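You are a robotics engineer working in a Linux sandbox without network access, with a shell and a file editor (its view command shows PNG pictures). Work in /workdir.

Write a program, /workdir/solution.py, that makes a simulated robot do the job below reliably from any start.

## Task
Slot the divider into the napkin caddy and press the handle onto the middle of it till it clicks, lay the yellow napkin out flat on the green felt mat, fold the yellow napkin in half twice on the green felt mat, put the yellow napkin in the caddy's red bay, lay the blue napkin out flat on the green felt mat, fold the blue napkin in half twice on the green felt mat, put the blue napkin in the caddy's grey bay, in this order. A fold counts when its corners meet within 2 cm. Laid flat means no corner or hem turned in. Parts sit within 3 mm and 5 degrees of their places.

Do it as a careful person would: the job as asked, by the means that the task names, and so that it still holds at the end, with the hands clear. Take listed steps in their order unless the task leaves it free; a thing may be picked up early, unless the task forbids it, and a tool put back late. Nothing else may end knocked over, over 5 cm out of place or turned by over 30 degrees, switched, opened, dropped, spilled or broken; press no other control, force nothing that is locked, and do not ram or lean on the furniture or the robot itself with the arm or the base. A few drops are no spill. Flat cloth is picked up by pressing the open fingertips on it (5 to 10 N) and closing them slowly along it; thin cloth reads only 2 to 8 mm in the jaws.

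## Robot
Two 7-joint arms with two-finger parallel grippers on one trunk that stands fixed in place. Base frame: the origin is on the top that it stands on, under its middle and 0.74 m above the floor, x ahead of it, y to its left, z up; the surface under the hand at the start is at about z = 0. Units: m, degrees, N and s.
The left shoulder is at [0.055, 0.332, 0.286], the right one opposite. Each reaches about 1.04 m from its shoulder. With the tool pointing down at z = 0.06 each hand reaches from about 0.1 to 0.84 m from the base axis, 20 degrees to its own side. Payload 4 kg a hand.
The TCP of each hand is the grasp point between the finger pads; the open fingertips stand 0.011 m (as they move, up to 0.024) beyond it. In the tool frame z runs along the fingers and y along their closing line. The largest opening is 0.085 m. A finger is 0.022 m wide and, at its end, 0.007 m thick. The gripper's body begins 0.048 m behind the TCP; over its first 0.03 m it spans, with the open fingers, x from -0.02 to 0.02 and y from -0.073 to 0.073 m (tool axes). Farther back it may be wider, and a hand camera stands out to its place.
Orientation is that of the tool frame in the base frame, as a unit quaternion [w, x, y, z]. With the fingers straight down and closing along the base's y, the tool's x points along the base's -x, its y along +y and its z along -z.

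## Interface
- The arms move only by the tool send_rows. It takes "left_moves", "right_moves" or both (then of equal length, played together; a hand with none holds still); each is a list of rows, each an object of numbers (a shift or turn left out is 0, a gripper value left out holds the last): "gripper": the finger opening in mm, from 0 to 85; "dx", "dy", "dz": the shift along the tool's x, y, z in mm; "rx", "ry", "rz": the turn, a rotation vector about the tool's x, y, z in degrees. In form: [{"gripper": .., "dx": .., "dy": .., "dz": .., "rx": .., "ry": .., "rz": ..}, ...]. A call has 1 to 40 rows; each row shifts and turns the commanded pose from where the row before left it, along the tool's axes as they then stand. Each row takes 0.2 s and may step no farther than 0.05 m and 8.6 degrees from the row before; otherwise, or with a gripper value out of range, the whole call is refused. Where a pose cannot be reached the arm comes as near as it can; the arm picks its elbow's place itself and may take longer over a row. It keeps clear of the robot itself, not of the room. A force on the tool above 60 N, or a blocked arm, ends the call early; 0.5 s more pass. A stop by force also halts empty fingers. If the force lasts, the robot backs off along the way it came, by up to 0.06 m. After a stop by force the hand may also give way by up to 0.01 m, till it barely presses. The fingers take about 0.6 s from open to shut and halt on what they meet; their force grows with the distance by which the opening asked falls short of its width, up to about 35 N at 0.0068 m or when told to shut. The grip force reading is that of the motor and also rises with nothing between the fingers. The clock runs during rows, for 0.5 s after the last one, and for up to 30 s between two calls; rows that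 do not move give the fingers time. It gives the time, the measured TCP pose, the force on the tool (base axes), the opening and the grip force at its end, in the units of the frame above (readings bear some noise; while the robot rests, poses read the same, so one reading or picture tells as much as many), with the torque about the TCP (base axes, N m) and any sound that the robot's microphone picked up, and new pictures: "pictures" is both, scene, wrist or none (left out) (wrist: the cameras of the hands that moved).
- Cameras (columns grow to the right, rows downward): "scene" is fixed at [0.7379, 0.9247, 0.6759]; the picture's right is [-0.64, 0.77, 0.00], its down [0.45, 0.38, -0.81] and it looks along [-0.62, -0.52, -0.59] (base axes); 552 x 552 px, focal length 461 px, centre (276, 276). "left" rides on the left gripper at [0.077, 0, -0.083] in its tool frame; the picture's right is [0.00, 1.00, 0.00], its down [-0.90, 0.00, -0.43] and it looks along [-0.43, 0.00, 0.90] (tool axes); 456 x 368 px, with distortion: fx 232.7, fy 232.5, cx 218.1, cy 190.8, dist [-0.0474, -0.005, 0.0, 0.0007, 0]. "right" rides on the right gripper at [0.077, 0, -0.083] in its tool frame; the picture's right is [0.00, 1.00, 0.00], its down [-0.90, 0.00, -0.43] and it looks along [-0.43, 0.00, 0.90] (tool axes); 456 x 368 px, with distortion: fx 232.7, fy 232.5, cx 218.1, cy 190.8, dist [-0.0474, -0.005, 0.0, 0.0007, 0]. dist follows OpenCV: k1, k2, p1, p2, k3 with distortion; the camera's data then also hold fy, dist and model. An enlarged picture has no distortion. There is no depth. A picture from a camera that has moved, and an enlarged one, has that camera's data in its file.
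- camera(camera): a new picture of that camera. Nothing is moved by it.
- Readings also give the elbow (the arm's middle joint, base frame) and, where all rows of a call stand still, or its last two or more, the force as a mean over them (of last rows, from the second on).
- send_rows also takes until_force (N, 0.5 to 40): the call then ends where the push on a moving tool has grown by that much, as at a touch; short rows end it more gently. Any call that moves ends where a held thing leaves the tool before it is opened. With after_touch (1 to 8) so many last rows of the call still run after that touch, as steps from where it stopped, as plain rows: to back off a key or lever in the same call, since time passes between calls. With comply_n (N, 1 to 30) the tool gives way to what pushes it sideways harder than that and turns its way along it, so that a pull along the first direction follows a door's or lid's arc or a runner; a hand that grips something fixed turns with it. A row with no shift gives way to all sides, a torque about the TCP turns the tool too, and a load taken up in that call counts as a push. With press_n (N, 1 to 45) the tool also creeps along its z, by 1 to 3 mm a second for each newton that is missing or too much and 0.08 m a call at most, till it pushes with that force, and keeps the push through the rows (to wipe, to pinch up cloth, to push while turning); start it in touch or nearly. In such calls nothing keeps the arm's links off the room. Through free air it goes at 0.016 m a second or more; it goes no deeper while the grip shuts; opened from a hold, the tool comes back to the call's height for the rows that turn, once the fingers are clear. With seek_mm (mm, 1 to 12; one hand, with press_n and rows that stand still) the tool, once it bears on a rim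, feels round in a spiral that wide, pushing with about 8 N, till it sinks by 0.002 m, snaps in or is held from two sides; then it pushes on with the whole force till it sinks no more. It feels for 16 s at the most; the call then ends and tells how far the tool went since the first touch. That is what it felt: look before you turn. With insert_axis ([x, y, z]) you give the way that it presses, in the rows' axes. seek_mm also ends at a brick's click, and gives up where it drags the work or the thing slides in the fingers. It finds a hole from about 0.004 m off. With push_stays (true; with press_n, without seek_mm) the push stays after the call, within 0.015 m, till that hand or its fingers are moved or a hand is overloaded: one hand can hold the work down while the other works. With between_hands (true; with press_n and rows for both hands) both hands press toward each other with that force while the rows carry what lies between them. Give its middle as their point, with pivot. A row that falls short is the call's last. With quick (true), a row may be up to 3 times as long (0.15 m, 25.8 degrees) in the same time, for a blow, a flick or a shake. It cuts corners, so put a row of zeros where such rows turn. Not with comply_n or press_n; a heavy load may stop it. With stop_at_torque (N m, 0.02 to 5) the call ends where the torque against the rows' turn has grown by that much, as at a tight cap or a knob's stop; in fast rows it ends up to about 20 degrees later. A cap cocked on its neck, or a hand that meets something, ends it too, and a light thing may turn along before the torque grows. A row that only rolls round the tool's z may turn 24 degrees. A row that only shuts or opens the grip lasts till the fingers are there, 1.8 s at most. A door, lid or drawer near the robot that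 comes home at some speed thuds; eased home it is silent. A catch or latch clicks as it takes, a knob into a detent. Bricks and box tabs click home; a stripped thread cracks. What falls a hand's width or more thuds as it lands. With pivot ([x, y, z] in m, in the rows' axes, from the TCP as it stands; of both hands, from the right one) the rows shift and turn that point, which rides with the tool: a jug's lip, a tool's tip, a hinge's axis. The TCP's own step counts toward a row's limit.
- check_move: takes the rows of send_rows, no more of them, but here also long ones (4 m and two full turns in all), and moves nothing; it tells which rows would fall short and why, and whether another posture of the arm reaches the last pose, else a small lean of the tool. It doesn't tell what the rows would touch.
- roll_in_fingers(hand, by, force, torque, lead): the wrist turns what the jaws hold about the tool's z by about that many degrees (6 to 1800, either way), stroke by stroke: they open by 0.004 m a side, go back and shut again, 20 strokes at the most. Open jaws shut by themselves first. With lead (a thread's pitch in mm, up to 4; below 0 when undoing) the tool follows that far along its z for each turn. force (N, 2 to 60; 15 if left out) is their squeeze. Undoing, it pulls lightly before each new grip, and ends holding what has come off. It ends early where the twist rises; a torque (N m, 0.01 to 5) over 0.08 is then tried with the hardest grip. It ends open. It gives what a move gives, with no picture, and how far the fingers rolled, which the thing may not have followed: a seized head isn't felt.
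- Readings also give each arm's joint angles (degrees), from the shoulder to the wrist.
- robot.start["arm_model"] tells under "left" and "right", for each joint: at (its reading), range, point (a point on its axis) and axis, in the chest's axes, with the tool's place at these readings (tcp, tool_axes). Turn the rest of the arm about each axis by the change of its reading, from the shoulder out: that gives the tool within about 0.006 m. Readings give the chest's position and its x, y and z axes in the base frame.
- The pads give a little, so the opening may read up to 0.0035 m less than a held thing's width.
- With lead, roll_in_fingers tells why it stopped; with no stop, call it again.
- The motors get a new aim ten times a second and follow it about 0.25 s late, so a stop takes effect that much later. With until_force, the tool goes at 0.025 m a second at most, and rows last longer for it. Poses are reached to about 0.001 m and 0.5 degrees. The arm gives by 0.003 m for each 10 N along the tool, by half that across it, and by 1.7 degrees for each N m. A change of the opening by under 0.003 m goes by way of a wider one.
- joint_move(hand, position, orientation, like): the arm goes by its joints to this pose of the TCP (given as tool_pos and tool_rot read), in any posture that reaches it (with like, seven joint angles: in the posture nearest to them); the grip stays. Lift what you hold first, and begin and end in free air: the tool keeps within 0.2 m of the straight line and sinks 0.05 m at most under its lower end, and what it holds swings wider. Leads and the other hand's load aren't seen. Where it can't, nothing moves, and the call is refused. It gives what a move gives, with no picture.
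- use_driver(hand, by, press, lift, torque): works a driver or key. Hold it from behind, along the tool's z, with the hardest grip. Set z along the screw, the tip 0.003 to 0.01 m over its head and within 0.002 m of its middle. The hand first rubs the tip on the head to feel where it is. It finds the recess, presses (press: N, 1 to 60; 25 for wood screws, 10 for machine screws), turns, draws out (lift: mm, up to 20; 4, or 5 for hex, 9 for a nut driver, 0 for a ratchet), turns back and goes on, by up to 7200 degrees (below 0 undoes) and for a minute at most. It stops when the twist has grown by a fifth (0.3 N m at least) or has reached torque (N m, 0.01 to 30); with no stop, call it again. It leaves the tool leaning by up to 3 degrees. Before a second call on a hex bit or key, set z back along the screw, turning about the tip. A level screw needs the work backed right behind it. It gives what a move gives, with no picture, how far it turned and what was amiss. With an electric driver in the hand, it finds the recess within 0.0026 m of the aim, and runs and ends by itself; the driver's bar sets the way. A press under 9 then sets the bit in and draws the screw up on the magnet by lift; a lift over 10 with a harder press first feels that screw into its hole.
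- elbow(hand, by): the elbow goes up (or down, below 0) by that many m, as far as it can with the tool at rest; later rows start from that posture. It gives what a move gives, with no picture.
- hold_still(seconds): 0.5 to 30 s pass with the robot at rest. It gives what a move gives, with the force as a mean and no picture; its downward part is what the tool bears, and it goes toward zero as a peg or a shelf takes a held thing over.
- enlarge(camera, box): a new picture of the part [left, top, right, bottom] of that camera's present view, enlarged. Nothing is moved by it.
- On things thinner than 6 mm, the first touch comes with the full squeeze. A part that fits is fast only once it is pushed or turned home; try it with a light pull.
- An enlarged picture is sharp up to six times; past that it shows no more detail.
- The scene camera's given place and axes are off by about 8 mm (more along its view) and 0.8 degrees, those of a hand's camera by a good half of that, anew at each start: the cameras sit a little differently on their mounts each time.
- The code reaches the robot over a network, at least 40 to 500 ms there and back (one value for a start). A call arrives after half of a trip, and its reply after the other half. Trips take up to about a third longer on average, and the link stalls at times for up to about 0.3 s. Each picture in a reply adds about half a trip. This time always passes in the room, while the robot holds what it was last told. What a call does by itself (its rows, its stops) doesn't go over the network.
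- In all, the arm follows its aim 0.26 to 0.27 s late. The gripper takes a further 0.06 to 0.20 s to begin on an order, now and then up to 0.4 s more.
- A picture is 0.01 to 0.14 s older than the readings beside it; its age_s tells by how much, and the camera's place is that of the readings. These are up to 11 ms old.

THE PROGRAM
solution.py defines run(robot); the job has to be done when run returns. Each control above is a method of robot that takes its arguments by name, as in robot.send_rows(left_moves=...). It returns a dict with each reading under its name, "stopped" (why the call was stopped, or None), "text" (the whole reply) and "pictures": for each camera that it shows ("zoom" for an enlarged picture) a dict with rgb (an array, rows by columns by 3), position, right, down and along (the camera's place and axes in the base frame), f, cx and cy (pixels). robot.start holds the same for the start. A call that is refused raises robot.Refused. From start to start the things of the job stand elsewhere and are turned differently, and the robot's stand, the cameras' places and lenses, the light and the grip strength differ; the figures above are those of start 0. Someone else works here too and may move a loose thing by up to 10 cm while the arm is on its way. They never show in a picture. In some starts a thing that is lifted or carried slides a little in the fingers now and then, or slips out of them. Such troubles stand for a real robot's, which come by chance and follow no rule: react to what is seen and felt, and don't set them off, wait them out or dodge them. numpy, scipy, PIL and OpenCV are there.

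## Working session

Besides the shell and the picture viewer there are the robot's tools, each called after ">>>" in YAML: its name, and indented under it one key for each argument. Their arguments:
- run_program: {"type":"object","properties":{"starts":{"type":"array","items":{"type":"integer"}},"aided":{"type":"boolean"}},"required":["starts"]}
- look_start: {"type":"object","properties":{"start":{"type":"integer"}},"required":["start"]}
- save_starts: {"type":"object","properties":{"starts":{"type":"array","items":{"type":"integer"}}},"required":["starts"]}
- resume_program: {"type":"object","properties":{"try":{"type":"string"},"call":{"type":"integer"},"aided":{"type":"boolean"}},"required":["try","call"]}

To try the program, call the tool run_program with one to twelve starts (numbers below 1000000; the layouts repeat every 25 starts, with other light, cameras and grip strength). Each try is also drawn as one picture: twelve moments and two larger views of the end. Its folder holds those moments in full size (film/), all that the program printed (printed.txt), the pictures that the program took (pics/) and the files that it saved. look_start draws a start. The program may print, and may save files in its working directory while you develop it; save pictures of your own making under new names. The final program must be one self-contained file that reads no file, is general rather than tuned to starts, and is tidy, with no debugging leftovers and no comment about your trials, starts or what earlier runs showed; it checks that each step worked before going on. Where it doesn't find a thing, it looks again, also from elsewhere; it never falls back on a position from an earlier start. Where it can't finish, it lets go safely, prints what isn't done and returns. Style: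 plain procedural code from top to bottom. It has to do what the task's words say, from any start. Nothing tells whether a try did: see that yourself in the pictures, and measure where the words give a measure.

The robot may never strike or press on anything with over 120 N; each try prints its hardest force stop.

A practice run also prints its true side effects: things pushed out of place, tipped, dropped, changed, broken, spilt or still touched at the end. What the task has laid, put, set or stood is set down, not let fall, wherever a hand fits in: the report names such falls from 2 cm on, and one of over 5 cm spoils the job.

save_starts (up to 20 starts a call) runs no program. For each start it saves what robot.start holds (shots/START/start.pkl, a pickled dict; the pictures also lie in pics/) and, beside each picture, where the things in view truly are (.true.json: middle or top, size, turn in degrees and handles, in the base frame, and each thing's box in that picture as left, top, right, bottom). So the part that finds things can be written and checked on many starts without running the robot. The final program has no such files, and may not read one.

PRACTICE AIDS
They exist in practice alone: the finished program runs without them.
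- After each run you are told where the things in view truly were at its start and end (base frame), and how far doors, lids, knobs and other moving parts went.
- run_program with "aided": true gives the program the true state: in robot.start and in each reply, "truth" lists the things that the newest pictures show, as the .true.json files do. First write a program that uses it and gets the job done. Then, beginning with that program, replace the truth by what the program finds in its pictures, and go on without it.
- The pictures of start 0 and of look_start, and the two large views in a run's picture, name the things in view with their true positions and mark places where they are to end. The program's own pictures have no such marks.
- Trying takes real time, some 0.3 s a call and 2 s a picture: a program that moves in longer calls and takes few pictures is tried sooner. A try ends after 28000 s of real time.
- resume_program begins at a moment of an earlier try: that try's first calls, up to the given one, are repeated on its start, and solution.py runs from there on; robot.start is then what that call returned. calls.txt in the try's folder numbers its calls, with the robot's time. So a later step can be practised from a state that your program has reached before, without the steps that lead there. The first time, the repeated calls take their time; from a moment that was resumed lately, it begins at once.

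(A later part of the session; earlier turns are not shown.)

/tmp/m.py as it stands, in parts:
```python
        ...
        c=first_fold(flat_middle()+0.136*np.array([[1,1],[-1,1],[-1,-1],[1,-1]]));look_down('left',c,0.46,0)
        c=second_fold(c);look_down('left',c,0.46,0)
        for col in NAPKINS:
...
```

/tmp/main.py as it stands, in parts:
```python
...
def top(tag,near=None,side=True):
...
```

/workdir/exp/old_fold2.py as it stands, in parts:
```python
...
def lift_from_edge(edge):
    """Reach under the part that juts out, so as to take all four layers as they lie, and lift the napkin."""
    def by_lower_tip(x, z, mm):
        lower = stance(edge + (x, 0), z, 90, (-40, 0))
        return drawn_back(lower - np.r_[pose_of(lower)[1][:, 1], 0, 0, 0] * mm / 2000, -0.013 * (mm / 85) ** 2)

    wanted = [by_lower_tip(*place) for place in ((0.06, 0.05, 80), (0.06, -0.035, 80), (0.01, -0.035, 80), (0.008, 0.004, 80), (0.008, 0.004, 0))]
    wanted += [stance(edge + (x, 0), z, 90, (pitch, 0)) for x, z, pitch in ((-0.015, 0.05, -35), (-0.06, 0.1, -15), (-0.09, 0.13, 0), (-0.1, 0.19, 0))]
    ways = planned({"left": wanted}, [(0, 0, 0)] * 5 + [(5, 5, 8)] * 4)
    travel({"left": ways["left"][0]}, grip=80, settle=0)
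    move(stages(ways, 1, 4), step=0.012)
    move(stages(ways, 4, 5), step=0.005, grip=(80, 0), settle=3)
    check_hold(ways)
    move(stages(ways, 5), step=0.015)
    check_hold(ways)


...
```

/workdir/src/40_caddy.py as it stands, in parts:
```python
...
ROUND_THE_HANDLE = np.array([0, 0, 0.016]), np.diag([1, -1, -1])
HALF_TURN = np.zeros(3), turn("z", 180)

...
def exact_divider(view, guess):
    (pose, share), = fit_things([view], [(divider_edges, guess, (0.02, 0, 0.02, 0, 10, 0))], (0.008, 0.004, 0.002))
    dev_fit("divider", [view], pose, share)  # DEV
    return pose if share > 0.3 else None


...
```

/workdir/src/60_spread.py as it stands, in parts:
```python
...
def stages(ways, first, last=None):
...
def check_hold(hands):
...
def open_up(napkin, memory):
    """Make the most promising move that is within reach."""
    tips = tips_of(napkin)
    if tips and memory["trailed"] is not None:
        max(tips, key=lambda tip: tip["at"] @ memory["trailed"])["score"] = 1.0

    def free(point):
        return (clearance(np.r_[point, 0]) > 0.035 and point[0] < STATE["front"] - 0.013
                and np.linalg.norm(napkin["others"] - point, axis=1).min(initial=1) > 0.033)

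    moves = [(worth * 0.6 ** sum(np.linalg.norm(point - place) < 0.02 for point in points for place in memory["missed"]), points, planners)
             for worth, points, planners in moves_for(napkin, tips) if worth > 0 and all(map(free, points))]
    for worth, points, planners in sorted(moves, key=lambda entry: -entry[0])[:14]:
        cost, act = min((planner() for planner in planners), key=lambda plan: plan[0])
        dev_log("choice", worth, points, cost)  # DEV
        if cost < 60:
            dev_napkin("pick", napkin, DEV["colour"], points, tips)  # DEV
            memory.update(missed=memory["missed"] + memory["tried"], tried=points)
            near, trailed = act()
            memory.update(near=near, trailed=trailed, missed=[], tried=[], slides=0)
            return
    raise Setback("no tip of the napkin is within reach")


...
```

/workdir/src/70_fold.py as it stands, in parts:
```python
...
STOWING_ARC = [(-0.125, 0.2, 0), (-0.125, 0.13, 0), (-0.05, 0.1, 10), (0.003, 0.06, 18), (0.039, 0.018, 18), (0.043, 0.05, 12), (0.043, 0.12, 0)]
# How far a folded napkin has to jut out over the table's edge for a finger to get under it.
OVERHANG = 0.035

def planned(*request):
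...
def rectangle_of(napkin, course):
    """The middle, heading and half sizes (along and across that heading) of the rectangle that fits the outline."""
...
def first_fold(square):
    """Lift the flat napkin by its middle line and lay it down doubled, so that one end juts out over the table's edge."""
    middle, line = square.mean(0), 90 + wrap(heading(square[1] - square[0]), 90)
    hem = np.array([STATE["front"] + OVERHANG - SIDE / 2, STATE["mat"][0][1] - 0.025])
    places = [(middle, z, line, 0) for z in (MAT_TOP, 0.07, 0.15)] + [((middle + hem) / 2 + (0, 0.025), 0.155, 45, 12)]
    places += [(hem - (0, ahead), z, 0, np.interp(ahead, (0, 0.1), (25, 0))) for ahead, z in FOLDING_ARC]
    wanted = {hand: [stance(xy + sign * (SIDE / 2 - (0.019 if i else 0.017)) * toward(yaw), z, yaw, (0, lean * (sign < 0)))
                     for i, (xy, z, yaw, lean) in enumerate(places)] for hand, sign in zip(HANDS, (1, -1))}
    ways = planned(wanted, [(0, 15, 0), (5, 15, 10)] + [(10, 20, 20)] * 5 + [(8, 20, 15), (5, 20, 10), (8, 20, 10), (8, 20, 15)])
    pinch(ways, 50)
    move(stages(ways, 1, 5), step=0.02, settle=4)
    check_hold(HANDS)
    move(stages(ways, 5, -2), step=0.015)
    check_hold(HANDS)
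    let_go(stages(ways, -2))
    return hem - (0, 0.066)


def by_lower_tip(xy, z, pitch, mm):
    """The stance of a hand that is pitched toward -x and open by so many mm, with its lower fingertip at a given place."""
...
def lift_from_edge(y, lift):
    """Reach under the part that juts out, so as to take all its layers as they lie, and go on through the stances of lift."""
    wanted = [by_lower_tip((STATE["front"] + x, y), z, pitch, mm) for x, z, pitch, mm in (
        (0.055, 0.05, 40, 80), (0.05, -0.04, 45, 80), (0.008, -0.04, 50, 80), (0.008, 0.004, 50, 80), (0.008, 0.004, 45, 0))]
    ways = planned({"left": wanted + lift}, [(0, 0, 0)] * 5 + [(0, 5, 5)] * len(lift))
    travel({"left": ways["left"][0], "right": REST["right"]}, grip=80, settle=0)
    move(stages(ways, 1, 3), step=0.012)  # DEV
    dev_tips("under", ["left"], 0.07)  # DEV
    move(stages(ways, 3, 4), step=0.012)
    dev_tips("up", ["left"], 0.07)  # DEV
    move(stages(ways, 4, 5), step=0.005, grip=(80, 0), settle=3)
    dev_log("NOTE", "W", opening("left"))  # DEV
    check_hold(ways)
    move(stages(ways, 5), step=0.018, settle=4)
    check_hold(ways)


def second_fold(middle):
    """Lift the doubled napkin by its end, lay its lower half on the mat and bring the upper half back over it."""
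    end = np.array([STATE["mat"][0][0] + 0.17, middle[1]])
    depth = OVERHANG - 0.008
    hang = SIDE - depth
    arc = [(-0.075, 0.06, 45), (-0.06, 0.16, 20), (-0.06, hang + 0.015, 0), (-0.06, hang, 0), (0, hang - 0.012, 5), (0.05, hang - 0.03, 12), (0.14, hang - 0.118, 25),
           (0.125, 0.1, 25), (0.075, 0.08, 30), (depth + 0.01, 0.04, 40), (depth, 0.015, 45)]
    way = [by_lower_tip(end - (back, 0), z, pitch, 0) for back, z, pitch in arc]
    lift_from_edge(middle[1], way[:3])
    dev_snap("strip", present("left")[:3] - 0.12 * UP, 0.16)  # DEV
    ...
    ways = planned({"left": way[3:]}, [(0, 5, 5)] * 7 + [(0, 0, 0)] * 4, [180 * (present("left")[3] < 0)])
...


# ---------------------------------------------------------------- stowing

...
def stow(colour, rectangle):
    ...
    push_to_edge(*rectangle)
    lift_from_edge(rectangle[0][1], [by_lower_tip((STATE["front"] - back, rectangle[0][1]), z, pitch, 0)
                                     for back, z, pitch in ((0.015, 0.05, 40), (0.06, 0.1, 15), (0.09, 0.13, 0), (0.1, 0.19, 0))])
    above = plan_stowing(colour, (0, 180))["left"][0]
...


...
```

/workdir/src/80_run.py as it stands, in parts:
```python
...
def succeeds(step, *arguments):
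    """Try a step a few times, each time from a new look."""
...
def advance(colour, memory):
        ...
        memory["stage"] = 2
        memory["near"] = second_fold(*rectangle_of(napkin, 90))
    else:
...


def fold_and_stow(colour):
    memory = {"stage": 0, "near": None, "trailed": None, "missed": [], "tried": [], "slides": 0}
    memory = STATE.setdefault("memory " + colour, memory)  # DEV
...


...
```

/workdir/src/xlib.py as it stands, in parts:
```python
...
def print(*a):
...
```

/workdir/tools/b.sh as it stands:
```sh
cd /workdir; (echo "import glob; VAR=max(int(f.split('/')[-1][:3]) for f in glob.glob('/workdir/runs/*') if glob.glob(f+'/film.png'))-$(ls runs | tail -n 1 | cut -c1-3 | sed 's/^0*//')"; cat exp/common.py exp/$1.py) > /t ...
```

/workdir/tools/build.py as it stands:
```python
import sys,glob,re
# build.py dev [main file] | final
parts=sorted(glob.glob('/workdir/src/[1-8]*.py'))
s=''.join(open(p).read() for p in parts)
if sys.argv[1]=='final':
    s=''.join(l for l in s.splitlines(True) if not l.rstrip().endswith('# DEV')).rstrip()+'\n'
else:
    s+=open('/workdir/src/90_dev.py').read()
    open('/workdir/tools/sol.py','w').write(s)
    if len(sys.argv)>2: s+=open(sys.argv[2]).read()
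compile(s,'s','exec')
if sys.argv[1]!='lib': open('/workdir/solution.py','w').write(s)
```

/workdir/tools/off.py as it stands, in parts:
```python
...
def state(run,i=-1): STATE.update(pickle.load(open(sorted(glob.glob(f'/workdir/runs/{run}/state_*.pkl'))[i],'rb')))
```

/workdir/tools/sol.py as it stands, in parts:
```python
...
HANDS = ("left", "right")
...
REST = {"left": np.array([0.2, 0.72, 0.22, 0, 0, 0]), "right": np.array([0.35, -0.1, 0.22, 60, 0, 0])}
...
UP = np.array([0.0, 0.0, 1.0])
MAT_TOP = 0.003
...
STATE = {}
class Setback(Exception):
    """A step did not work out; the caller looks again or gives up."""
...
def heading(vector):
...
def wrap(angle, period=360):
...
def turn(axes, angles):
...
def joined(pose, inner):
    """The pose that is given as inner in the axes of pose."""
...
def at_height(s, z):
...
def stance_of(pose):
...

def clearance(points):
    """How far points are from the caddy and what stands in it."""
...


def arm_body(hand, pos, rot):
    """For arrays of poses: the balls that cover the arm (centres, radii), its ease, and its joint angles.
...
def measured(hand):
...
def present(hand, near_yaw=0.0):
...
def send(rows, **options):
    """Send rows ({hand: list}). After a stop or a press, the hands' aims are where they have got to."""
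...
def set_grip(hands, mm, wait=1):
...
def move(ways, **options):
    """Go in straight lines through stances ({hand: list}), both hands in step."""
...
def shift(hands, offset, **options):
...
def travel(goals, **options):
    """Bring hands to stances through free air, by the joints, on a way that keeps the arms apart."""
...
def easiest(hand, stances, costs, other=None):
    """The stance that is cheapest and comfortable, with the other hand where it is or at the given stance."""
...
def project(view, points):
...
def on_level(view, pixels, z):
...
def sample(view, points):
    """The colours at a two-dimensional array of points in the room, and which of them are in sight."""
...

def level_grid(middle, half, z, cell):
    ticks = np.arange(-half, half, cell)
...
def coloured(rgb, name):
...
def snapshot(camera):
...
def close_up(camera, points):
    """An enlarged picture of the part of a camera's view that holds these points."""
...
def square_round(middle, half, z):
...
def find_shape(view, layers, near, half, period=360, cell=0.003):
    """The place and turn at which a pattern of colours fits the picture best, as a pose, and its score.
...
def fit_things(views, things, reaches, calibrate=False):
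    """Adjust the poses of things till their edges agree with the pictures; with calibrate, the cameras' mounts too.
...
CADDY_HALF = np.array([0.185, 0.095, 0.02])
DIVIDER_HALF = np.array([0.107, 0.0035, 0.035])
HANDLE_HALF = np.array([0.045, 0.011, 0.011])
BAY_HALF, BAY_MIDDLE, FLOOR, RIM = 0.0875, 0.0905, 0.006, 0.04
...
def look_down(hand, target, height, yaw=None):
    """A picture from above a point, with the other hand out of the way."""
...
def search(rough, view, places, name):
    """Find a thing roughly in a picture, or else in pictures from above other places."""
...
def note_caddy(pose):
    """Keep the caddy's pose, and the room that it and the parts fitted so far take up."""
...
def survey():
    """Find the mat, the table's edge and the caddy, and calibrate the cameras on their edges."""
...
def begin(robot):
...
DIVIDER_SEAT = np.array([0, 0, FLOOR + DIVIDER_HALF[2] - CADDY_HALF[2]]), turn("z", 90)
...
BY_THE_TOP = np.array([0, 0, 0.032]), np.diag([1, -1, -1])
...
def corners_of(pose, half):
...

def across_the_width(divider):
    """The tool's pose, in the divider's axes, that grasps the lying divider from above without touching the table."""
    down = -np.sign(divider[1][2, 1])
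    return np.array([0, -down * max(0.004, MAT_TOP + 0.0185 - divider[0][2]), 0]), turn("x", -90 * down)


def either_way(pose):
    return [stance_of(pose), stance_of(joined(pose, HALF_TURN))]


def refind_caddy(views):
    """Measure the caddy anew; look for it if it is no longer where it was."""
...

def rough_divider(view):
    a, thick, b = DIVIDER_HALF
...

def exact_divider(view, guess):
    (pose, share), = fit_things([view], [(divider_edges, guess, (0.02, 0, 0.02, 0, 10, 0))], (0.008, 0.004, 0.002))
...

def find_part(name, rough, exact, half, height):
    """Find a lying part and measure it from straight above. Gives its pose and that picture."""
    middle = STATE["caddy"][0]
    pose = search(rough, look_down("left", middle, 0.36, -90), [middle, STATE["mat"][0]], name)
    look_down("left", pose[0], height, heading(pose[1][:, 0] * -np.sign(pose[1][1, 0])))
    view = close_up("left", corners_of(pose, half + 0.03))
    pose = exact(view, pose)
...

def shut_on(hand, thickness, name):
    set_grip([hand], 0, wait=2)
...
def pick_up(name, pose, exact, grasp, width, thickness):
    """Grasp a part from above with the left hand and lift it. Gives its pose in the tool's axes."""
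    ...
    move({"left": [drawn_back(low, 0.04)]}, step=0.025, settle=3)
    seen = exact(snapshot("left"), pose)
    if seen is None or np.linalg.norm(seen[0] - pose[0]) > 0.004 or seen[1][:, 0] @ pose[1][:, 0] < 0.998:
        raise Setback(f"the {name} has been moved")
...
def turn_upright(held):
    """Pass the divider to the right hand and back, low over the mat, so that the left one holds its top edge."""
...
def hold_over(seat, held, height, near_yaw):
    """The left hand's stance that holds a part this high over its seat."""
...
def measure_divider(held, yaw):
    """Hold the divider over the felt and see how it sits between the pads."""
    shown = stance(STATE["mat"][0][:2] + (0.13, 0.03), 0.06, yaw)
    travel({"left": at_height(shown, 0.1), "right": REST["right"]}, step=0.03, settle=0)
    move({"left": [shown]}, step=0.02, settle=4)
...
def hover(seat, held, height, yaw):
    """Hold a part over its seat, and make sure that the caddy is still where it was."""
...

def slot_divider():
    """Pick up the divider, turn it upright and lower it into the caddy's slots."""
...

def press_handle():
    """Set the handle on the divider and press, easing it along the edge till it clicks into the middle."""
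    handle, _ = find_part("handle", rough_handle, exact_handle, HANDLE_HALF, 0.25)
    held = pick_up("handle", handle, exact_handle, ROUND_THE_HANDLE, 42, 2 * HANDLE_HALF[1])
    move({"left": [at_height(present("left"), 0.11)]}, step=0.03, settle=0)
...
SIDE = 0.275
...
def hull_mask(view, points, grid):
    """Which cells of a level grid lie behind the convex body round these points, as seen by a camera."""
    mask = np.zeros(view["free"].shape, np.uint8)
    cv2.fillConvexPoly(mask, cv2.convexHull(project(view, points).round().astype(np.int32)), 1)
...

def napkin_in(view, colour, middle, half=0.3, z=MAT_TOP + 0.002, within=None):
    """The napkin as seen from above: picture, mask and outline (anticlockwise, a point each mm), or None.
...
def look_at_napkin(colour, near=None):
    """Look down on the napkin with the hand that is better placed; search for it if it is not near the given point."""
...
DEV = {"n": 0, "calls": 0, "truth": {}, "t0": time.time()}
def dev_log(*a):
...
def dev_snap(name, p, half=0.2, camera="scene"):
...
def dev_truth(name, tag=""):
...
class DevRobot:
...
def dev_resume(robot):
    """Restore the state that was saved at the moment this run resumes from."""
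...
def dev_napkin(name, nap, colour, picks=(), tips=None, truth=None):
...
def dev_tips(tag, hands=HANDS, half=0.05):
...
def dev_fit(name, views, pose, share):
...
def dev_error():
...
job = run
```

View /workdir/view/a.png

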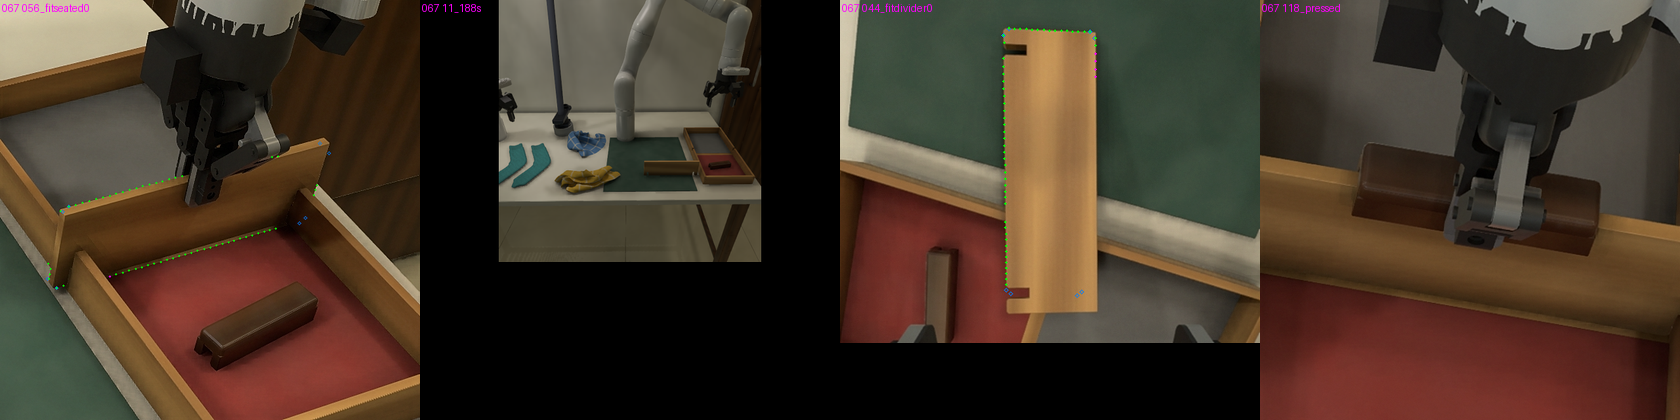

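```bash
cd /workdir && python3 - <<'E'
p='/workdir/src/40_caddy.py';s=open(p).read()
a=s.index('def rough_divider');b=s.index('def exact_divider')
s=s[:a]+'''def caddy_walls():
    """The pose and the half sizes of each of the caddy's walls."""
    for outward in np.array([[1, 0, 0], [-1, 0, 0], [0, 1, 0], [0, -1, 0]]):
        yield joined(STATE["caddy"], (outward * (CADDY_HALF - 0.0035), np.eye(3))), np.where(outward, 0.0035, CADDY_HALF)


def rough_divider(views):
    """The divider's pose, however it lies or stands, or None: random poses are sifted for one that is wooden in every view."""
    plate = np.array([[x, 0, z] for x in np.linspace(-1, 1, 13) for z in np.linspace(-1, 1, 5)]) * DIVIDER_HALF
    evidence = []
    for view in views:
        wood = coloured(cv2.GaussianBlur(view["rgb"], (0, 0), 0.7), "wood")
        walls = np.any([outline_mask(view, corners_of(pose, half + 0.003)) for pose, half in caddy_walls()], 0)
        evidence.append(dict(view, rgb=cv2.GaussianBlur(np.where(wood, 1.0 - walls, -1.0) * view["free"], (0, 0), 1)))
    dice, (x, y, _) = np.random.default_rng(0), STATE["mat"][0]
    guesses = dice.uniform((x - 0.3, y - 0.3, 0, 0, -10, -20), (x + 0.25, y + 0.45, 0.08, 180, 10, 110), (20000, 6))
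    for spread in 0.8 ** np.arange(16):
        points = guesses[:, None, :3] + plate @ turn("ZYX", guesses[:, 3:]).transpose(0, 2, 1)
        scores = sum(sample(view, points)[0].mean(1) for view in evidence) + 100 * np.minimum(points[..., 2].min(1), 0)
        best = guesses[np.argsort(-scores)[:60]]
        guesses = np.r_[best, np.repeat(best, 40, 0) + dice.normal(0, spread, (2400, 6)) * (0.02, 0.02, 0.015, 15, 8, 30)]
    (pose, share), = fit_things(views, [(divider_edges, (best[0, :3], turn("ZYX", best[0, 3:])), (0.01,) * 3 + (10,) * 3)], (0.008, 0.004, 0.002))
    dev_log("rough divider", best[0], scores.max(), pose[0], pose[1][2], share)  # DEV
    level = min((RIM, MAT_TOP), key=lambda z: abs(pose[0][2] - z)) + DIVIDER_HALF[1]
    if abs(pose[0][2] - level) < 0.006 and abs(pose[1][2, 0]) < 0.06 and abs(pose[1][2, 2]) < 0.2:
        pose = np.r_[pose[0][:2], level], turn("ZX", (heading(pose[1][:, 0]), 90))
    return pose if share > 0.25 and scores.max() > 0.8 else None


'''+s[b:]
a=s.index('def find_part');b=s.index('def shut_on')
s=s[:a]+'''def look_closely(name, pose, exact, half, height):
    """Measure a lying part from straight above. Gives its pose and that picture."""
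    look_down("left", pose[0], height, heading(pose[1][:, 0] * -np.sign(pose[1][1, 0])))
    view = close_up("left", corners_of(pose, half + 0.03))
    pose = exact(view, pose)
    if pose is None:
        raise Setback(f"the {name} is not where it was seen")
    return pose, view


def find_divider():
    """The divider's pose, with its z pointing away from the notches if it lies and upward if it stands."""
    travel(REST, grip=85, settle=3)
    views, mat, pose = [snapshot("scene")], STATE["mat"][0], None
    views.append(look_down("left", STATE["caddy"][0], 0.38, -90))
    refind_caddy(views)
    for hand, target, yaw in (("left", mat + (0, 0.12, 0), 0), ("left", mat, -90), ("right", mat, 90), ("right", mat - (0, 0.25, 0), 90)):
        if pose is None:
            views.append(look_down(hand, target, 0.44, yaw))
            pose = rough_divider(views)
    if pose is None:
        raise Setback("the divider is not in sight")
    if abs(pose[1][2, 1]) < 0.7:
        return pose if pose[1][2, 2] > 0 else (pose[0], pose[1] @ turn("y", 180))
    pose, view = look_closely("divider", pose, exact_divider, DIVIDER_HALF, 0.29)

    def contrast(side):
        points = np.array([[[end * x, 0, side * z] for x in np.linspace(0.081, 0.102, 22)] for end in (1, -1) for z in (0.023, 0.026, 0.029)])
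        return sample(view, pose[0] + DIVIDER_HALF[1] * UP + points @ pose[1].T)[0].std(1).sum()

    dev_log("notches", contrast(-1), contrast(1))  # DEV
    return pose if contrast(-1) > contrast(1) else (pose[0], pose[1] @ turn("y", 180))


'''+s[b:]
a=s.index('def across_the_width');b=s.index('def either_way')
s=s[:a]+'''def across_the_width(divider):
    """The tool's pose, in the divider's axes, that grasps the lying divider from above, clear of the table and the caddy's walls."""
    def room(x):
        fingers = divider[0] + [[x, 0, -0.046], [x, 0, 0.046]] @ divider[1].T
        return min(0.02, distance_to(fingers, [(*pose, half + 0.1 * UP) for pose, half in caddy_walls()]).min())

    down = -np.sign(divider[1][2, 1])
    return np.array([max((0, 0.02, -0.02, 0.04), key=room), -down * max(0.004, MAT_TOP + 0.0185 - divider[0][2]), 0]), turn("x", -90 * down)


'''+s[b:]
a=s.index('def slot_divider');b=s.index('def press_handle')
s=s[:a]+'''def divider_is_seated(seat):
    """Whether the hand has come down to its stance at the seat, or else the divider is seen to be all the way in."""
    dev_log("sunk", stance_of(measured("left"))[2] - seat[2])  # DEV
    if stance_of(measured("left"))[2] < seat[2] + 0.003:
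        return True
    seated = joined(STATE["caddy"], DIVIDER_SEAT)
    views = [close_up("scene", corners_of(seated, DIVIDER_HALF + 0.03))]
    (pose, share), = fit_things(views, [(divider_edges, seated, (0.003, 0, 0.01, 0, 3, 0))], (0.02, 0.006, 0.002))
    dev_fit("seated", views, pose, share); dev_truth("caddy divider")  # DEV
    return share > 0.25 and pose[0][2] < seated[0][2] + 0.003


def slot_divider():
    """Pick up the divider, turn it upright and lower it into the caddy's slots."""
    divider = find_divider()
    if abs(divider[1][2, 1]) >= 0.7:
        insert_divider(turn_upright(pick_up("divider", divider, exact_divider, across_the_width(divider), 85, 2 * DIVIDER_HALF[2])))
    elif np.linalg.norm(divider[0] - joined(STATE["caddy"], DIVIDER_SEAT)[0]) > 0.005:
        insert_divider(pick_up("divider", divider, None, BY_THE_TOP, 40, 2 * DIVIDER_HALF[1]))
    STATE["fitted"] = 1
    note_caddy(STATE["caddy"])


def insert_divider(held):
    """Lower the upright divider into the slots; where it catches, feel for them, or draw it out and aim anew."""
    yaw = easiest("left", [hold_over(DIVIDER_SEAT, held, 0.06, yaw) for yaw in (90, -90)], [0, 0], REST["right"])[3]
    for _ in range(3):
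        held = measure_divider(held, yaw)
        hover(DIVIDER_SEAT, held, 0.052, yaw)
        seat = hold_over(DIVIDER_SEAT, held, 0, yaw)
        move({"left": [at_height(seat, seat[2] + 0.039)]}, step=0.01, settle=3)
        move({"left": [at_height(seat, seat[2] - 0.003)]}, step=0.003, until_force=8)
        for push in ({"press_n": 12}, {"press_n": 15, "seek_mm": 5}, None):
            if divider_is_seated(seat):
                set_grip(["left"], 30)
                move({"left": [at_height(present("left"), 0.13)]}, step=0.025, settle=0)
                return
            if push:
                send({"left": [{"dz": 0.0}] * 4}, **push)
        if shift(["left"], 0.04 * UP, step=0.004, until_force=3.5):
            raise Setback("the divider is wedged in the caddy")
    measure_divider(held, yaw)
    raise Setback("the divider does not sink into its slots")


'''+s[b:]
s=s.replace('''    seen = exact(snapshot("left"), pose)
''','''    seen = exact(snapshot("left"), pose) if exact else pose
''')
s=s.replace('''    travel({"left": at_height(shown, 0.1), "right"''','''    if clearance(present("left")[:3]) < 0.13:
        move({"left": [at_height(present("left"), 0.13)]}, step=0.015, settle=0)
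    travel({"left": at_height(shown, 0.12), "right"''')
s=s.replace('''    handle, _ = find_part("handle", rough_handle, exact_handle, HANDLE_HALF, 0.25)
''','''    middle = STATE["caddy"][0]
    handle = search(rough_handle, look_down("left", middle, 0.36, -90), [middle, STATE["mat"][0]], "handle")
    handle, _ = look_closely("handle", handle, exact_handle, HANDLE_HALF, 0.25)
''')
open(p,'w').write(s)
p='/workdir/src/10_core.py';s=open(p).read()
a=s.index('def clearance');b=s.index('def arm_body')
s=s[:a]+'''def distance_to(points, boxes):
    return np.min([np.ones(points.shape[:-1])] + [np.linalg.norm(np.maximum(np.abs((points - middle) @ axes) - half, 0), axis=-1)
                                                  for middle, axes, half in boxes], 0)


def clearance(points):
    """How far points are from the caddy and what stands in it."""
    return distance_to(points, STATE["obstacles"])


'''+s[b:]
open(p,'w').write(s)
p='/workdir/src/50_cloth.py';s=open(p).read()
a=s.index('    mask = np.zeros(view["free"].shape');b=s.index('def napkin_in')
s=s[:a]+'''    return sample(dict(view, free=outline_mask(view, points)), grid)[1]


'''+s[b:]
open(p,'w').write(s)
p='/workdir/src/20_vision.py';s=open(p).read()
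s=s.replace('def level_grid','''def outline_mask(view, points):
    """The pixels that the convex body round these points covers."""
    return cv2.fillConvexPoly(np.zeros_like(view["free"]), cv2.convexHull(project(view, points).round().astype(np.int32)), 1)


def level_grid''')
open(p,'w').write(s)
E
python3 tools/build.py lib; cat > /tmp/d1.py <<'E'
import sys;sys.path.insert(0,'/workdir/tools')
from off import *
import sol
sol.dev_log=lambda *a: print('%.2f'%a[2],a[3].round(3),a[4].round(2),'%.2f'%a[5],end=' ')
def test(r,V):
    t=time.time();p=rough_divider(V);T=V[-1]['truth']['caddy divider']
    print(r,None if p is None else ((1000*(p[0]-T['centre'])).round(),round(wrap(heading(p[1][:,0])-T['yaw'],180))),T['tilt'],'%.1fs'%(time.time()-t))
for r in (500,503,509,510,512,514,523):
    state('067_start%d'%r,0);V=views('067_start%d'%r);L=[v for v in V if v['camera']=='left' and 'look_down' in v['id']]
    test(r,[V[0],L[2],L[3]])
    if r in (503,514):
        L=[v for v in L if int(v['id'][:3])>(50 if r==503 else 35)];test(r,[L[0],L[2] if r==503 else L[1]])
E
python3 /tmp/d1.py
```

```text
2.20 [0.259 0.673 0.043] [ 0.    1.   -0.02] 0.60 500 (array([-0., -0., -0.]), 0) 90 1.3s
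2.96 [0.11  0.907 0.101] [-0.67  0.34  0.66] 0.00 503 None 90 1.1s
1.00 [-0.06   0.88   0.113] [-0.43 -0.36  0.83] 0.00 503 None 0 0.8s
2.68 [0.008 1.007 0.041] [-0.08  0.36  0.93] 0.00 509 None 90 1.1s
2.59 [0.051 0.658 0.127] [-0.75  0.66  0.09] 0.28 510 (array([ 37., -51.,  83.]), 79) 90 1.3s
2.30 [0.181 0.767 0.036] [0.01 0.28 0.96] 0.18 512 None 90 1.1s
2.51 [ 0.149  0.711 -0.006] [-0.62  0.46  0.64] 0.23 514 None 90 1.2s
2.00 [0.271 0.52  0.111] [ 0.85 -0.03  0.53] 0.00 514 None 94 0.7s
2.28 [0.116 0.774 0.082] [-0.43  0.45  0.78] 0.07 523 None 90 1.1s
```

```bash
cd /workdir && python3 - <<'E'
p='/workdir/src/40_caddy.py';s=open(p).read()
a=s.index('    evidence = []');b=s.index('    for spread in')
s=s[:a]+'''    evidence, seeds, dice = [], [], np.random.default_rng(0)
    caddy = corners_of(STATE["caddy"], CADDY_HALF + 0.02)
    for view in views:
        wood = coloured(cv2.GaussianBlur(view["rgb"], (0, 0), 0.7), "wood")
        walls = np.any([outline_mask(view, corners_of(pose, half + 0.003)) for pose, half in caddy_walls()], 0)
        spots = on_level(view, np.argwhere(wood)[:, ::-1], 0.03)
        telling = (spots[:, :2] < (STATE["front"] - 0.02, caddy[:, 1].max())).all(1) & (spots[:, 0] > caddy[:, 0].min()) & ~walls[wood]
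        signs = np.full(wood.shape, -1.0)
        signs[wood] = telling
        evidence.append(dict(view, rgb=cv2.GaussianBlur(signs * view["free"], (0, 0), 1)))
        seeds += [*spots[telling], STATE["mat"][0]]
    guesses = np.c_[dice.choice(seeds, 20000)[:, :2], dice.uniform((0, 0, -10, -20), (0.08, 180, 10, 110), (20000, 4))]
'''+s[b:]
open(p,'w').write(s)
E
python3 tools/build.py lib; python3 /tmp/d1.py
```

```text
2.19 [0.259 0.673 0.043] [ 0.    1.   -0.01] 0.60 500 (array([-0., -0., -0.]), 0) 90 1.2s
2.08 [0.132 0.735 0.034] [0.03 0.49 0.87] 0.08 503 None 90 1.1s
1.20 [0.224 0.703 0.039] [0.12 0.11 0.99] 0.44 503 (array([-124.,  190.,    1.]), -1) 0 0.9s
2.23 [0.057 0.724 0.033] [ 0.02  0.96 -0.27] 0.23 509 None 90 1.2s
2.59 [0.03  0.598 0.11 ] [-0.66  0.63  0.42] 0.18 510 None 90 1.2s
2.29 [0.207 0.742 0.043] [0.   1.   0.01] 0.66 512 (array([-1.,  0., -0.]), 0) 90 1.1s
2.71 [0.197 0.67  0.072] [-0.    0.35  0.94] 0.19 514 None 90 1.2s
1.94 [0.271 0.516 0.091] [0.58 0.11 0.81] 0.00 514 None 94 0.8s
2.36 [0.151 0.74  0.104] [-0.28  0.37  0.89] 0.08 523 None 90 1.0s
```

```bash
cd /workdir && cat > /tmp/d2.py <<'E'
import sys;sys.path.insert(0,'/workdir/tools')
from off import *
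ims=[]
for r in (510,514):
    state('067_start%d'%r,0);V=views('067_start%d'%r);L=[v for v in V if v['camera']=='left' and 'look_down' in v['id']]
    for v in [V[0],L[2],L[3]]:
        w=coloured(cv2.GaussianBlur(v['rgb'],(0,0),0.7),'wood');walls=np.any([outline_mask(v,corners_of(p,h+0.003)) for p,h in caddy_walls()],0)
        im=v['rgb'].copy();im[w]=(255,0,255);im[w&walls]=(0,0,255);ims.append(cv2.resize(im,(300,260)))
cv2.imwrite('/workdir/view/a.png',np.hstack(ims)[...,::-1])
E
python3 /tmp/d2.py
```

```text
(no output)
```

View /workdir/view/a.png

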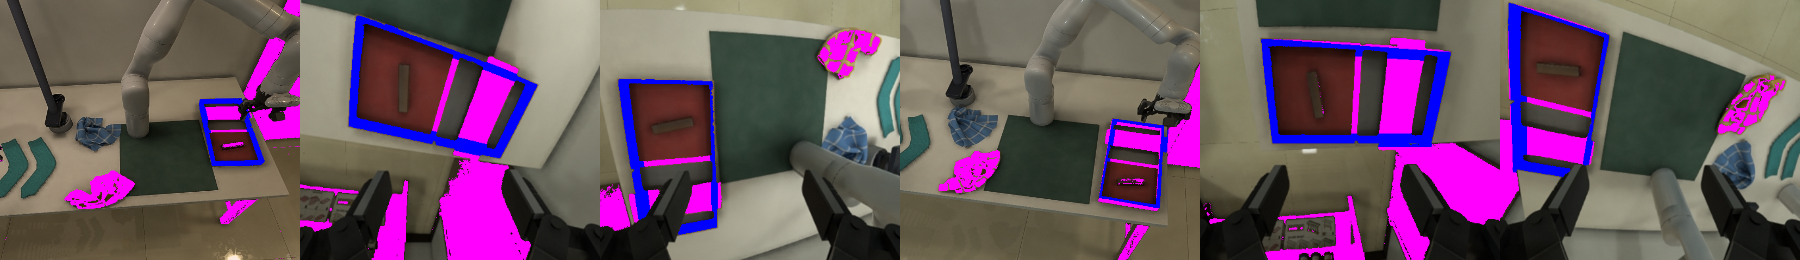

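```bash
cd /workdir && python3 - <<'E'
p='/workdir/src/40_caddy.py';s=open(p).read()
a=s.index('        points = guesses[:, None, :3]');b=s.index('        best = guesses')
s=s[:a]+'''        axes = turn("ZYX", guesses[:, 3:])
        points = guesses[:, None, :3] + plate @ axes.transpose(0, 2, 1)
        scores = 100 * np.minimum(points[..., 2].min(1), 0)
        for view in evidence:
            sight = guesses[:, :3] - view["pos"]
            scores += np.multiply(*sample(view, points)).mean(1) * np.abs((sight * axes[:, :, 1]).sum(1)) / np.linalg.norm(sight, axis=1)
'''+s[b:]
s=s.replace('''(spots[:, 0] > caddy[:, 0].min()) & ~walls[wood]''','''(spots[:, :2] > low).all(1) & ~walls[wood]''').replace('(STATE["front"] - 0.02, caddy[:, 1].max())).all(1)','high).all(1)')
s=s.replace('''CADDY_HALF + 0.02)
    for view in views:''','''CADDY_HALF + 0.02)
    low, high = (caddy[:, 0].min(), STATE["mat"][0][1] - 0.13), (STATE["front"] - 0.02, caddy[:, 1].max())
    for view in views:''').replace("scores.max() > 0.8","scores.max() > 0.4")
open(p,'w').write(s)
E
python3 tools/build.py lib; sed -i 's/(500,503,509,510,512,514,523)/(500,502,503,506,507,509,510,512,514,517,520,523)/' /tmp/d1.py; python3 /tmp/d1.py
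```

```text
1.75 [0.259 0.673 0.043] [ 0.    1.   -0.01] 0.59 500 (array([-0., -0., -0.]), 0) 90 1.1s
1.46 [0.157 0.662 0.043] [-0.    1.    0.02] 0.56 502 (array([-0., -1., -0.]), 0) 90 1.3s
1.55 [0.129 0.725 0.039] [0.05 1.   0.04] 0.38 503 (array([-2., -1., -0.]), -2) 90 1.1s
0.12 [0.353 0.529 0.034] [-0.05 -0.13  0.99] 0.37 503 None 0 0.9s
1.50 [0.147 0.705 0.042] [0.01 1.   0.02] 0.32 506 (array([-3., 32., -0.]), -1) 90 1.1s
1.61 [0.172 0.657 0.043] [0.01 1.   0.04] 0.65 507 (array([-1., -1., -0.]), -1) 90 1.1s
1.57 [0.057 0.73  0.034] [-0.    0.96 -0.26] 0.32 509 (array([ -2.,   1., -10.]), 0) 90 1.1s
1.25 [0.014 0.709 0.045] [0.   1.   0.05] 0.48 510 (array([ 0.,  0., -0.]), 0) 90 1.1s
1.67 [0.207 0.742 0.043] [0.   1.   0.01] 0.66 512 (array([-1.,  0., -0.]), 0) 90 1.1s
1.67 [0.154 0.682 0.042] [0.   1.   0.01] 0.67 514 (array([-1., -0., -0.]), 0) 90 1.2s
1.08 [0.261 0.543 0.034] [0.23 0.97 0.11] 0.58 514 (array([ 1., -1.,  0.]), 0) 94 0.8s
1.55 [0.17  0.665 0.033] [ 0.    0.96 -0.27] 0.38 517 (array([ -4.,  -1., -11.]), 0) 90 1.1s
1.55 [0.165 0.675 0.043] [0.01 1.   0.03] 0.67 520 (array([-0.,  0., -0.]), -1) 90 1.2s
1.63 [0.094 0.734 0.036] [ 0.02  0.97 -0.26] 0.33 523 (array([-0., -1., -8.]), -1) 90 1.2s
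```

```bash
cd /workdir && python3 - <<'E'
p='/workdir/src/40_caddy.py';s=open(p).read()
a=s.index('    (pose, share), = fit_things(views, [(divider_edges, (best');b=s.index('def exact_divider')
s=s[:a]+'''    middle, angles = best[0, :3], best[0, 3:]
    level = min((RIM, MAT_TOP), key=lambda z: abs(middle[2] - z)) + DIVIDER_HALF[1]
    (flat, flat_share), (pose, share) = fit_things(views, [
        (divider_edges, (np.r_[middle[:2], level], turn("ZX", (angles[0], 90))), IN_ITS_PLANE),
        (divider_edges, (middle, turn("ZYX", angles)), (0.01, 0.01, 0.01, 10, 10, 10))], (0.016, 0.008, 0.003))
    dev_log("rough divider", best[0], scores.max(), pose[0], pose[1][2], share, flat_share)  # DEV
    if scores.max() < 0.3 or max(share, flat_share) < 0.25:
        return None
    return flat if flat_share > share - 0.08 else pose


'''+s[b:]
s=s.replace("(divider_edges, guess, (0.02, 0, 0.02, 0, 10, 0))","(divider_edges, guess, IN_ITS_PLANE)").replace('HALF_TURN = np','IN_ITS_PLANE = (0.02, 0, 0.02, 0, 10, 0)\nHALF_TURN = np')
s=s.replace(" & ~walls[wood]\n","\n").replace("signs[wood] = telling","signs[wood] = telling * (1 - 0.6 * walls[wood])")
open(p,'w').write(s)
E
python3 tools/build.py lib; sed -i "s/'%.2f'%a\[5\]/'%.2f %.2f'%a[5:7]/" /tmp/d1.py; python3 /tmp/d1.py | cut -d']' -f3-
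```

```text
 0.60 0.25 500 (array([-0., -0., -1.]), 0) 90 1.4s
 0.58 0.57 502 (array([ 0., -1., -0.]), 0) 90 1.4s
 0.39 0.21 503 (array([-2., -1., -5.]), -2) 90 1.3s
 0.45 0.13 503 None 0 1.0s
 0.35 0.16 506 (array([ -6.,  -1., -16.]), 0) 90 1.4s
 0.67 0.18 507 (array([-1., -0., -1.]), -1) 90 1.3s
 0.33 0.15 509 (array([-1.,  1., -8.]), 0) 90 1.4s
 0.48 0.22 510 (array([0., 0., 1.]), 0) 90 1.3s
 0.66 0.66 512 (array([-1.,  0., -0.]), 0) 90 1.3s
 0.67 0.38 514 (array([-1., -0., -2.]), 0) 90 1.3s
 0.59 0.32 514 (array([ 1., -1.,  0.]), 0) 94 0.9s
 0.40 0.37 517 (array([-1.,  0., -0.]), 0) 90 1.4s
 0.67 0.23 520 (array([-0.,  0., -1.]), -1) 90 1.4s
 0.33 0.14 523 (array([ 5., -1., -3.]), -2) 90 1.4s
```

```bash
cd /workdir && python3 - <<'E'
p='/workdir/src/40_caddy.py';s=open(p).read()
a=s.index('    middle, angles = best[0, :3]');b=s.index('def exact_divider')
s=s[:a]+'''    return best[0, :3], turn("ZYX", best[0, 3:])


def rough_divider(views):
    """The divider's pose, or None. It most likely lies level on the caddy's rim or on the mat."""
    a, thick, b = DIVIDER_HALF
    guesses = [(sift_poses(views), (0.01, 0.01, 0.01, 10, 10, 10), 0)]
    for view, z, near in ((views[1], RIM, STATE["caddy"][0]), (views[-1], MAT_TOP, guesses[0][0][0])):
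        pose, score = find_shape(view, [("wood", z + 2 * thick, [(0, 0, a + 0.025, b + 0.025, -0.7), (0, 0, a, b, 1)])], near, 0.15, 180)
        if score > 0.55:
            guesses.append(((pose[0] + (z + thick) * UP, pose[1] @ turn("x", 90)), IN_ITS_PLANE, 0.08))
    fits = fit_things(views, [(divider_edges, pose, freedom) for pose, freedom, _ in guesses], (0.01, 0.005, 0.002))
    pose, share = fits[np.argmax([share + favour for (_, share), (_, _, favour) in zip(fits, guesses)])]
    dev_log("rough divider", pose[0], pose[1][2], np.round([f[1] for f in fits], 2))  # DEV
    return pose if share > 0.33 else None


'''+s[b:]
s=s.replace('''def rough_divider(views):
    """The divider's pose, however it lies or stands, or None: random poses are sifted for one that is wooden in every view."""''','''def sift_poses(views):
    """Of many random poses of the divider, lying, leaning or standing, the one that covers most wood in every view."""''')
open(p,'w').write(s)
E
python3 tools/build.py lib; sed -i "s/^sol.dev_log=.*/sol.dev_log=lambda *a: print(a[3],end=' ')/" /tmp/d1.py; python3 /tmp/d1.py
```

```text
[0.59 0.6  0.19] 500 (array([-0., -0., -0.]), 0) 90 1.9s
[0.57 0.56 0.11] 502 (array([ 0., -1., -0.]), 0) 90 1.8s
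[0.36 0.38 0.22] 503 (array([ 0.,  0., -0.]), 0) 90 1.8s
[0.44] 503 (array([-174.,  296.,   -1.]), -89) 0 1.0s
[0.35 0.44 0.04] 506 (array([-0.,  0., -0.]), 0) 90 1.7s
[0.66 0.65 0.19] 507 (array([-0., -0., -0.]), 0) 90 1.7s
[0.32 0.37 0.12] 509 (array([-0.,  1., -0.]), 0) 90 1.7s
[0.48 0.47] 510 (array([-0.,  0., -0.]), 0) 90 1.3s
[0.66 0.65 0.25] 512 (array([-1.,  0., -0.]), 0) 90 1.6s
[0.67 0.67 0.27] 514 (array([-0., -0., -0.]), 0) 90 1.7s
[0.59 0.37 0.33] 514 (array([ 1., -1.,  0.]), 0) 94 1.1s
[0.38 0.38 0.18] 517 (array([-1.,  0., -0.]), 0) 90 1.7s
[0.66 0.67 0.18] 520 (array([ 0.,  0., -0.]), 0) 90 1.7s
[0.33 0.33] 523 (array([ 1., -0., -0.]), 0) 90 1.3s
```

```bash
cd /workdir && python3 - <<'E'
p='/workdir/src/40_caddy.py';s=open(p).read()
s=s.replace("signs[wood] = telling * (1 - 0.6 * walls[wood])","signs[wood] = telling").replace("(spots[:, :2] > low).all(1)\n","(spots[:, :2] > low).all(1) & ~walls[wood]\n")
s=s.replace('''    pose, share = fits[np.argmax([share + favour for (_, share), (_, _, favour) in zip(fits, guesses)])]
''','''    shares = [share + favour for (_, share), (_, _, favour) in zip(fits, guesses)]
    pose = fits[np.argmax(shares)][0]
''').replace("return pose if share > 0.33 else None","return pose if max(shares) > 0.33 else None")
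open(p,'w').write(s)
p='/workdir/src/70_fold.py';s=open(p).read()
a=s.index('def second_fold');b=s.index('# ---------------------------------------------------------------- stowing')
s=s[:a]+'''def trailing_end(colour, expected):
    """The middle of the end that lies on the mat, while the hand holds up the other one."""
    napkin = napkin_in(close_up("scene", square_round(expected - (0.03, 0), 0.11, 0)), colour, expected, 0.15, MAT_TOP + 0.003,
                       square_round(expected - (0.03, 0), 0.095, 0))
    dev_napkin("half", napkin, colour, tips=[]); dev_truth(colour + " napkin", "HALF")  # DEV
    if napkin is not None:
        line = napkin["outline"]
        x = np.percentile(line[np.abs(line[:, 1] - expected[1]) < 0.05, 0], 80)
        sides = line[np.abs(line[:, 0] - x + 0.025) < 0.01, 1]
        seen = np.array([x, (sides.max(initial=-1) + sides.min(initial=1)) / 2])
        dev_log("NOTE", "end", *(1000 * (seen - expected)).astype(int), int(1000 * np.ptp(sides)))  # DEV
        if np.linalg.norm(seen - expected) < 0.025:
            return seen
    return expected


def second_fold(colour, napkin):
    """Lift the doubled napkin by the end that juts out, draw its other half over the table's edge onto the mat, and lay the end on it."""
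    middle, _, half = rectangle_of(napkin, 0)
    end, front = np.array([STATE["mat"][0][0] + 0.172, middle[1]]), STATE["front"]
    depth = middle[0] - half[0] + SIDE + 0.003 - front - CLAMP_GAP
    hang = SIDE - depth
    dev_log("NOTE", "depth", int(1000 * depth))  # DEV
    lift_from_edge(middle[1], [(front + 0.02, 0.06, 40), (front + 0.04, 0.16, 15), (front + 0.05, hang + 0.005, 0), (front + 0.05, 0.14, 0),
                               (front - 0.02, 0.11, 0), (end[0] - 0.16, hang - 0.118, 25)])
    dev_snap("strip", np.r_[end - (0.07, 0), 0.04], 0.13)  # DEV
    end = trailing_end(colour, end)
    arc = [(0.145, 0.1, 25, 0), (0.085, 0.085, 30, 0), (depth + 0.012, 0.04, 40, 0), (depth, 0.016, 45, 0),
           (depth, 0.016, 45, 24), (-0.02, 0.015, 45, 24), (-0.03, 0.06, 45, 24)]
    ways = planned({"left": [by_lower_tip(end - (back, 0), *rest) for back, *rest in arc]}, [(0, 5, 5)] * 3 + [(0, 0, 0)] * 4,
                   [180 * (present("left")[3] < 0)])
    move(stages(ways, 0, 4), step=0.015)
    check_hold(ways)
    move(stages(ways, 4, 5), step=0.005, grip=(0, 24))
    move(stages(ways, 5), step=0.015, settle=0)
    return end - (0.066, 0)


'''+s[b:]
s=s.replace('''and go on through the stances of lift."""
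    wanted = [by_lower_tip((STATE["front"] + x, y), z, pitch, mm) for x, z, pitch, mm in (
        (0.055, 0.05, 40, 80), (0.05, -0.04, 45, 80), (0.008, -0.04, 50, 80), (0.008, 0.004, 50, 80), (0.008, 0.004, 45, 0))]
    ways = planned({"left": wanted + lift}, ''','''and lift it through these places (x, z, pitch)."""
    wanted = [by_lower_tip((STATE["front"] + x, y), z, pitch, mm) for x, z, pitch, mm in (
        (0.055, 0.05, 40, 80), (0.05, -0.04, 45, 80), (CLAMP_GAP, -0.04, 50, 80), (CLAMP_GAP, 0.005, 50, 80), (CLAMP_GAP, 0.007, 45, 0))]
    wanted += [by_lower_tip((x, y), z, pitch, 0) for x, z, pitch in lift]
    ways = planned({"left": wanted}, ''')
s=s.replace('''    move(stages(ways, 1, 3), step=0.012)  # DEV
    dev_tips("under", ["left"], 0.07)  # DEV
    move(stages(ways, 3, 4), step=0.012)
    dev_tips("up", ["left"], 0.07)  # DEV
''','''    move(stages(ways, 1, 4), step=0.012)
''')
s=s.replace('''[by_lower_tip((STATE["front"] - back, rectangle[0][1]), z, pitch, 0)
                                     for back, z, pitch in ((0.015''','''[(STATE["front"] - back, z, pitch) for back, z, pitch in ((0.015''')
s=s.replace("for a finger to get under it.\nOVERHANG = 0.035","for a finger to get under it, and how far that finger keeps from the edge.\nOVERHANG, CLAMP_GAP = 0.036, 0.008")
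s=s.replace('hem = np.array([STATE["front"] + OVERHANG - SIDE / 2,','hem = np.array([STATE["front"] + OVERHANG - 0.005 - SIDE / 2,')
s=s.replace('''for hand, sign in zip(HANDS, (1, -1))}
    ways = planned(wanted, [(0, 15, 0)''','''for hand, sign in zip(HANDS, (1, -1))}
    for i, change in ((0, (-0.002, 0, 0)), (-3, (0, 0, -0.004)), (-2, (0, -0.005, -0.005)), (-1, (0, -0.005, 0))):
        wanted["left"][i][:3] += change
    ways = planned(wanted, [(0, 15, 0)''')
open(p,'w').write(s)
p='/workdir/src/80_run.py';s=open(p).read()
s=s.replace('second_fold(*rectangle_of(napkin, 90))','second_fold(colour, napkin)')
s=s.replace('"missed": [], "tried": []','"tried": []')
open(p,'w').write(s)
p='/workdir/src/60_spread.py';s=open(p).read()
s=s.replace('''    moves = [(worth * 0.6 ** sum(np.linalg.norm(point - place) < 0.02 for point in points for place in memory["missed"]), points, planners)
''','''    def repeats(points):
        return sum(len(tried) == len(points) and np.abs(np.subtract(tried, points)).max() < 0.025 for tried in memory["tried"][-3:])

    moves = [(worth * 0.4 ** repeats(points), points, planners)
''').replace('''            memory.update(missed=memory["missed"] + memory["tried"], tried=points)
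''','''            memory["tried"].append(points)
''').replace("missed=[], tried=[], slides=0","slides=0")
open(p,'w').write(s)
E
cat > exp/all.py <<'E'
seen_folded=lies_folded
def lies_folded(napkin,folds):
    seen_folded(napkin,folds);c=np.array(DEV['truth'][DEV['colour']+' napkin']['own_corners']);p=sorted(np.linalg.norm(c[i]-c[j]) for i in range(4) for j in range(i))
    return p[-1]<0.028 if folds==2 else p[1]<0.02 and p[2]>0.22 and napkin['outline'][:,0].max()>STATE['front']+0.01
def run(robot):
    robot=DevRobot(robot);DEV['until']=900
    try: job(robot)
    except Exception: dev_error()
E
cat > exp/c4.py <<'E'
def run(robot):
    robot=DevRobot(robot)
    try:
        if VAR==0:
            begin(robot);survey();succeeds(slot_divider)
        else:
            dev_resume(robot);DEV['colour']='yellow';nap=look_at_napkin('yellow',np.array([0.37,0.29]));c=second_fold('yellow',nap);nap=top('fold2',c)
    except Exception: dev_error()
E
python3 - <<'E'
s=open('/tmp/m.py').read()
s=s.replace("c=second_fold(c);","sol.trailing_end=lambda c,e:e;sol.rectangle_of=lambda n,k:(n,0,(0.137,0.066));c=second_fold('x',c);")
open('/tmp/m.py','w').write(s)
E
python3 tools/build.py lib; python3 /tmp/m.py 0 3 5; python3 /tmp/d1.py | cut -d']' -f2- | xargs; bash tools/b.sh c4
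```

```text
 0 first_ 2 | lift_f 0 | second 0 | lift_f 0 | plan_s 3 | plan_s 3 | lift_f 0 | plan_s 0 | plan_s 0 | 
 3 first_ 2 | lift_f 0 | second 0 | lift_f 0 | plan_s 0 | plan_s 0 | lift_f 0 | plan_s 1 | plan_s 1 | 
 5 first_ 7 | lift_f 0 | second 0 | lift_f 2 | plan_s 0 | plan_s 0 | lift_f 2 | plan_s 1 | plan_s 1 | 500 (array([-0., -0., -0.]), 0) 90 1.9s 502 (array([ 0., -1., -0.]), 0) 90 1.5s 503 (array([ 0., 0., -0.]), 0) 90 1.3s 503 (array([ 5., 16., -4.]), 0) 0 0.8s 506 (array([-0., 0., -0.]), 0) 90 1.4s 507 (array([-0., -0., -0.]), 0) 90 1.4s 509 (array([-0., 1., -0.]), 0) 90 1.4s 510 (array([-0., 0., -0.]), 0) 90 1.1s 512 (array([-1., 0., -0.]), 0) 90 1.3s 514 (array([-0., -0., -0.]), 0) 90 1.6s 514 (array([ 1., -1., 0.]), 0) 94 1.0s 517 (array([-1., 0., -0.]), 0) 90 1.4s 520 (array([ 0., 0., -0.]), 0) 90 1.5s 523 (array([ 1., -0., -0.]), 0) 90 1.2s
23:51:50
```

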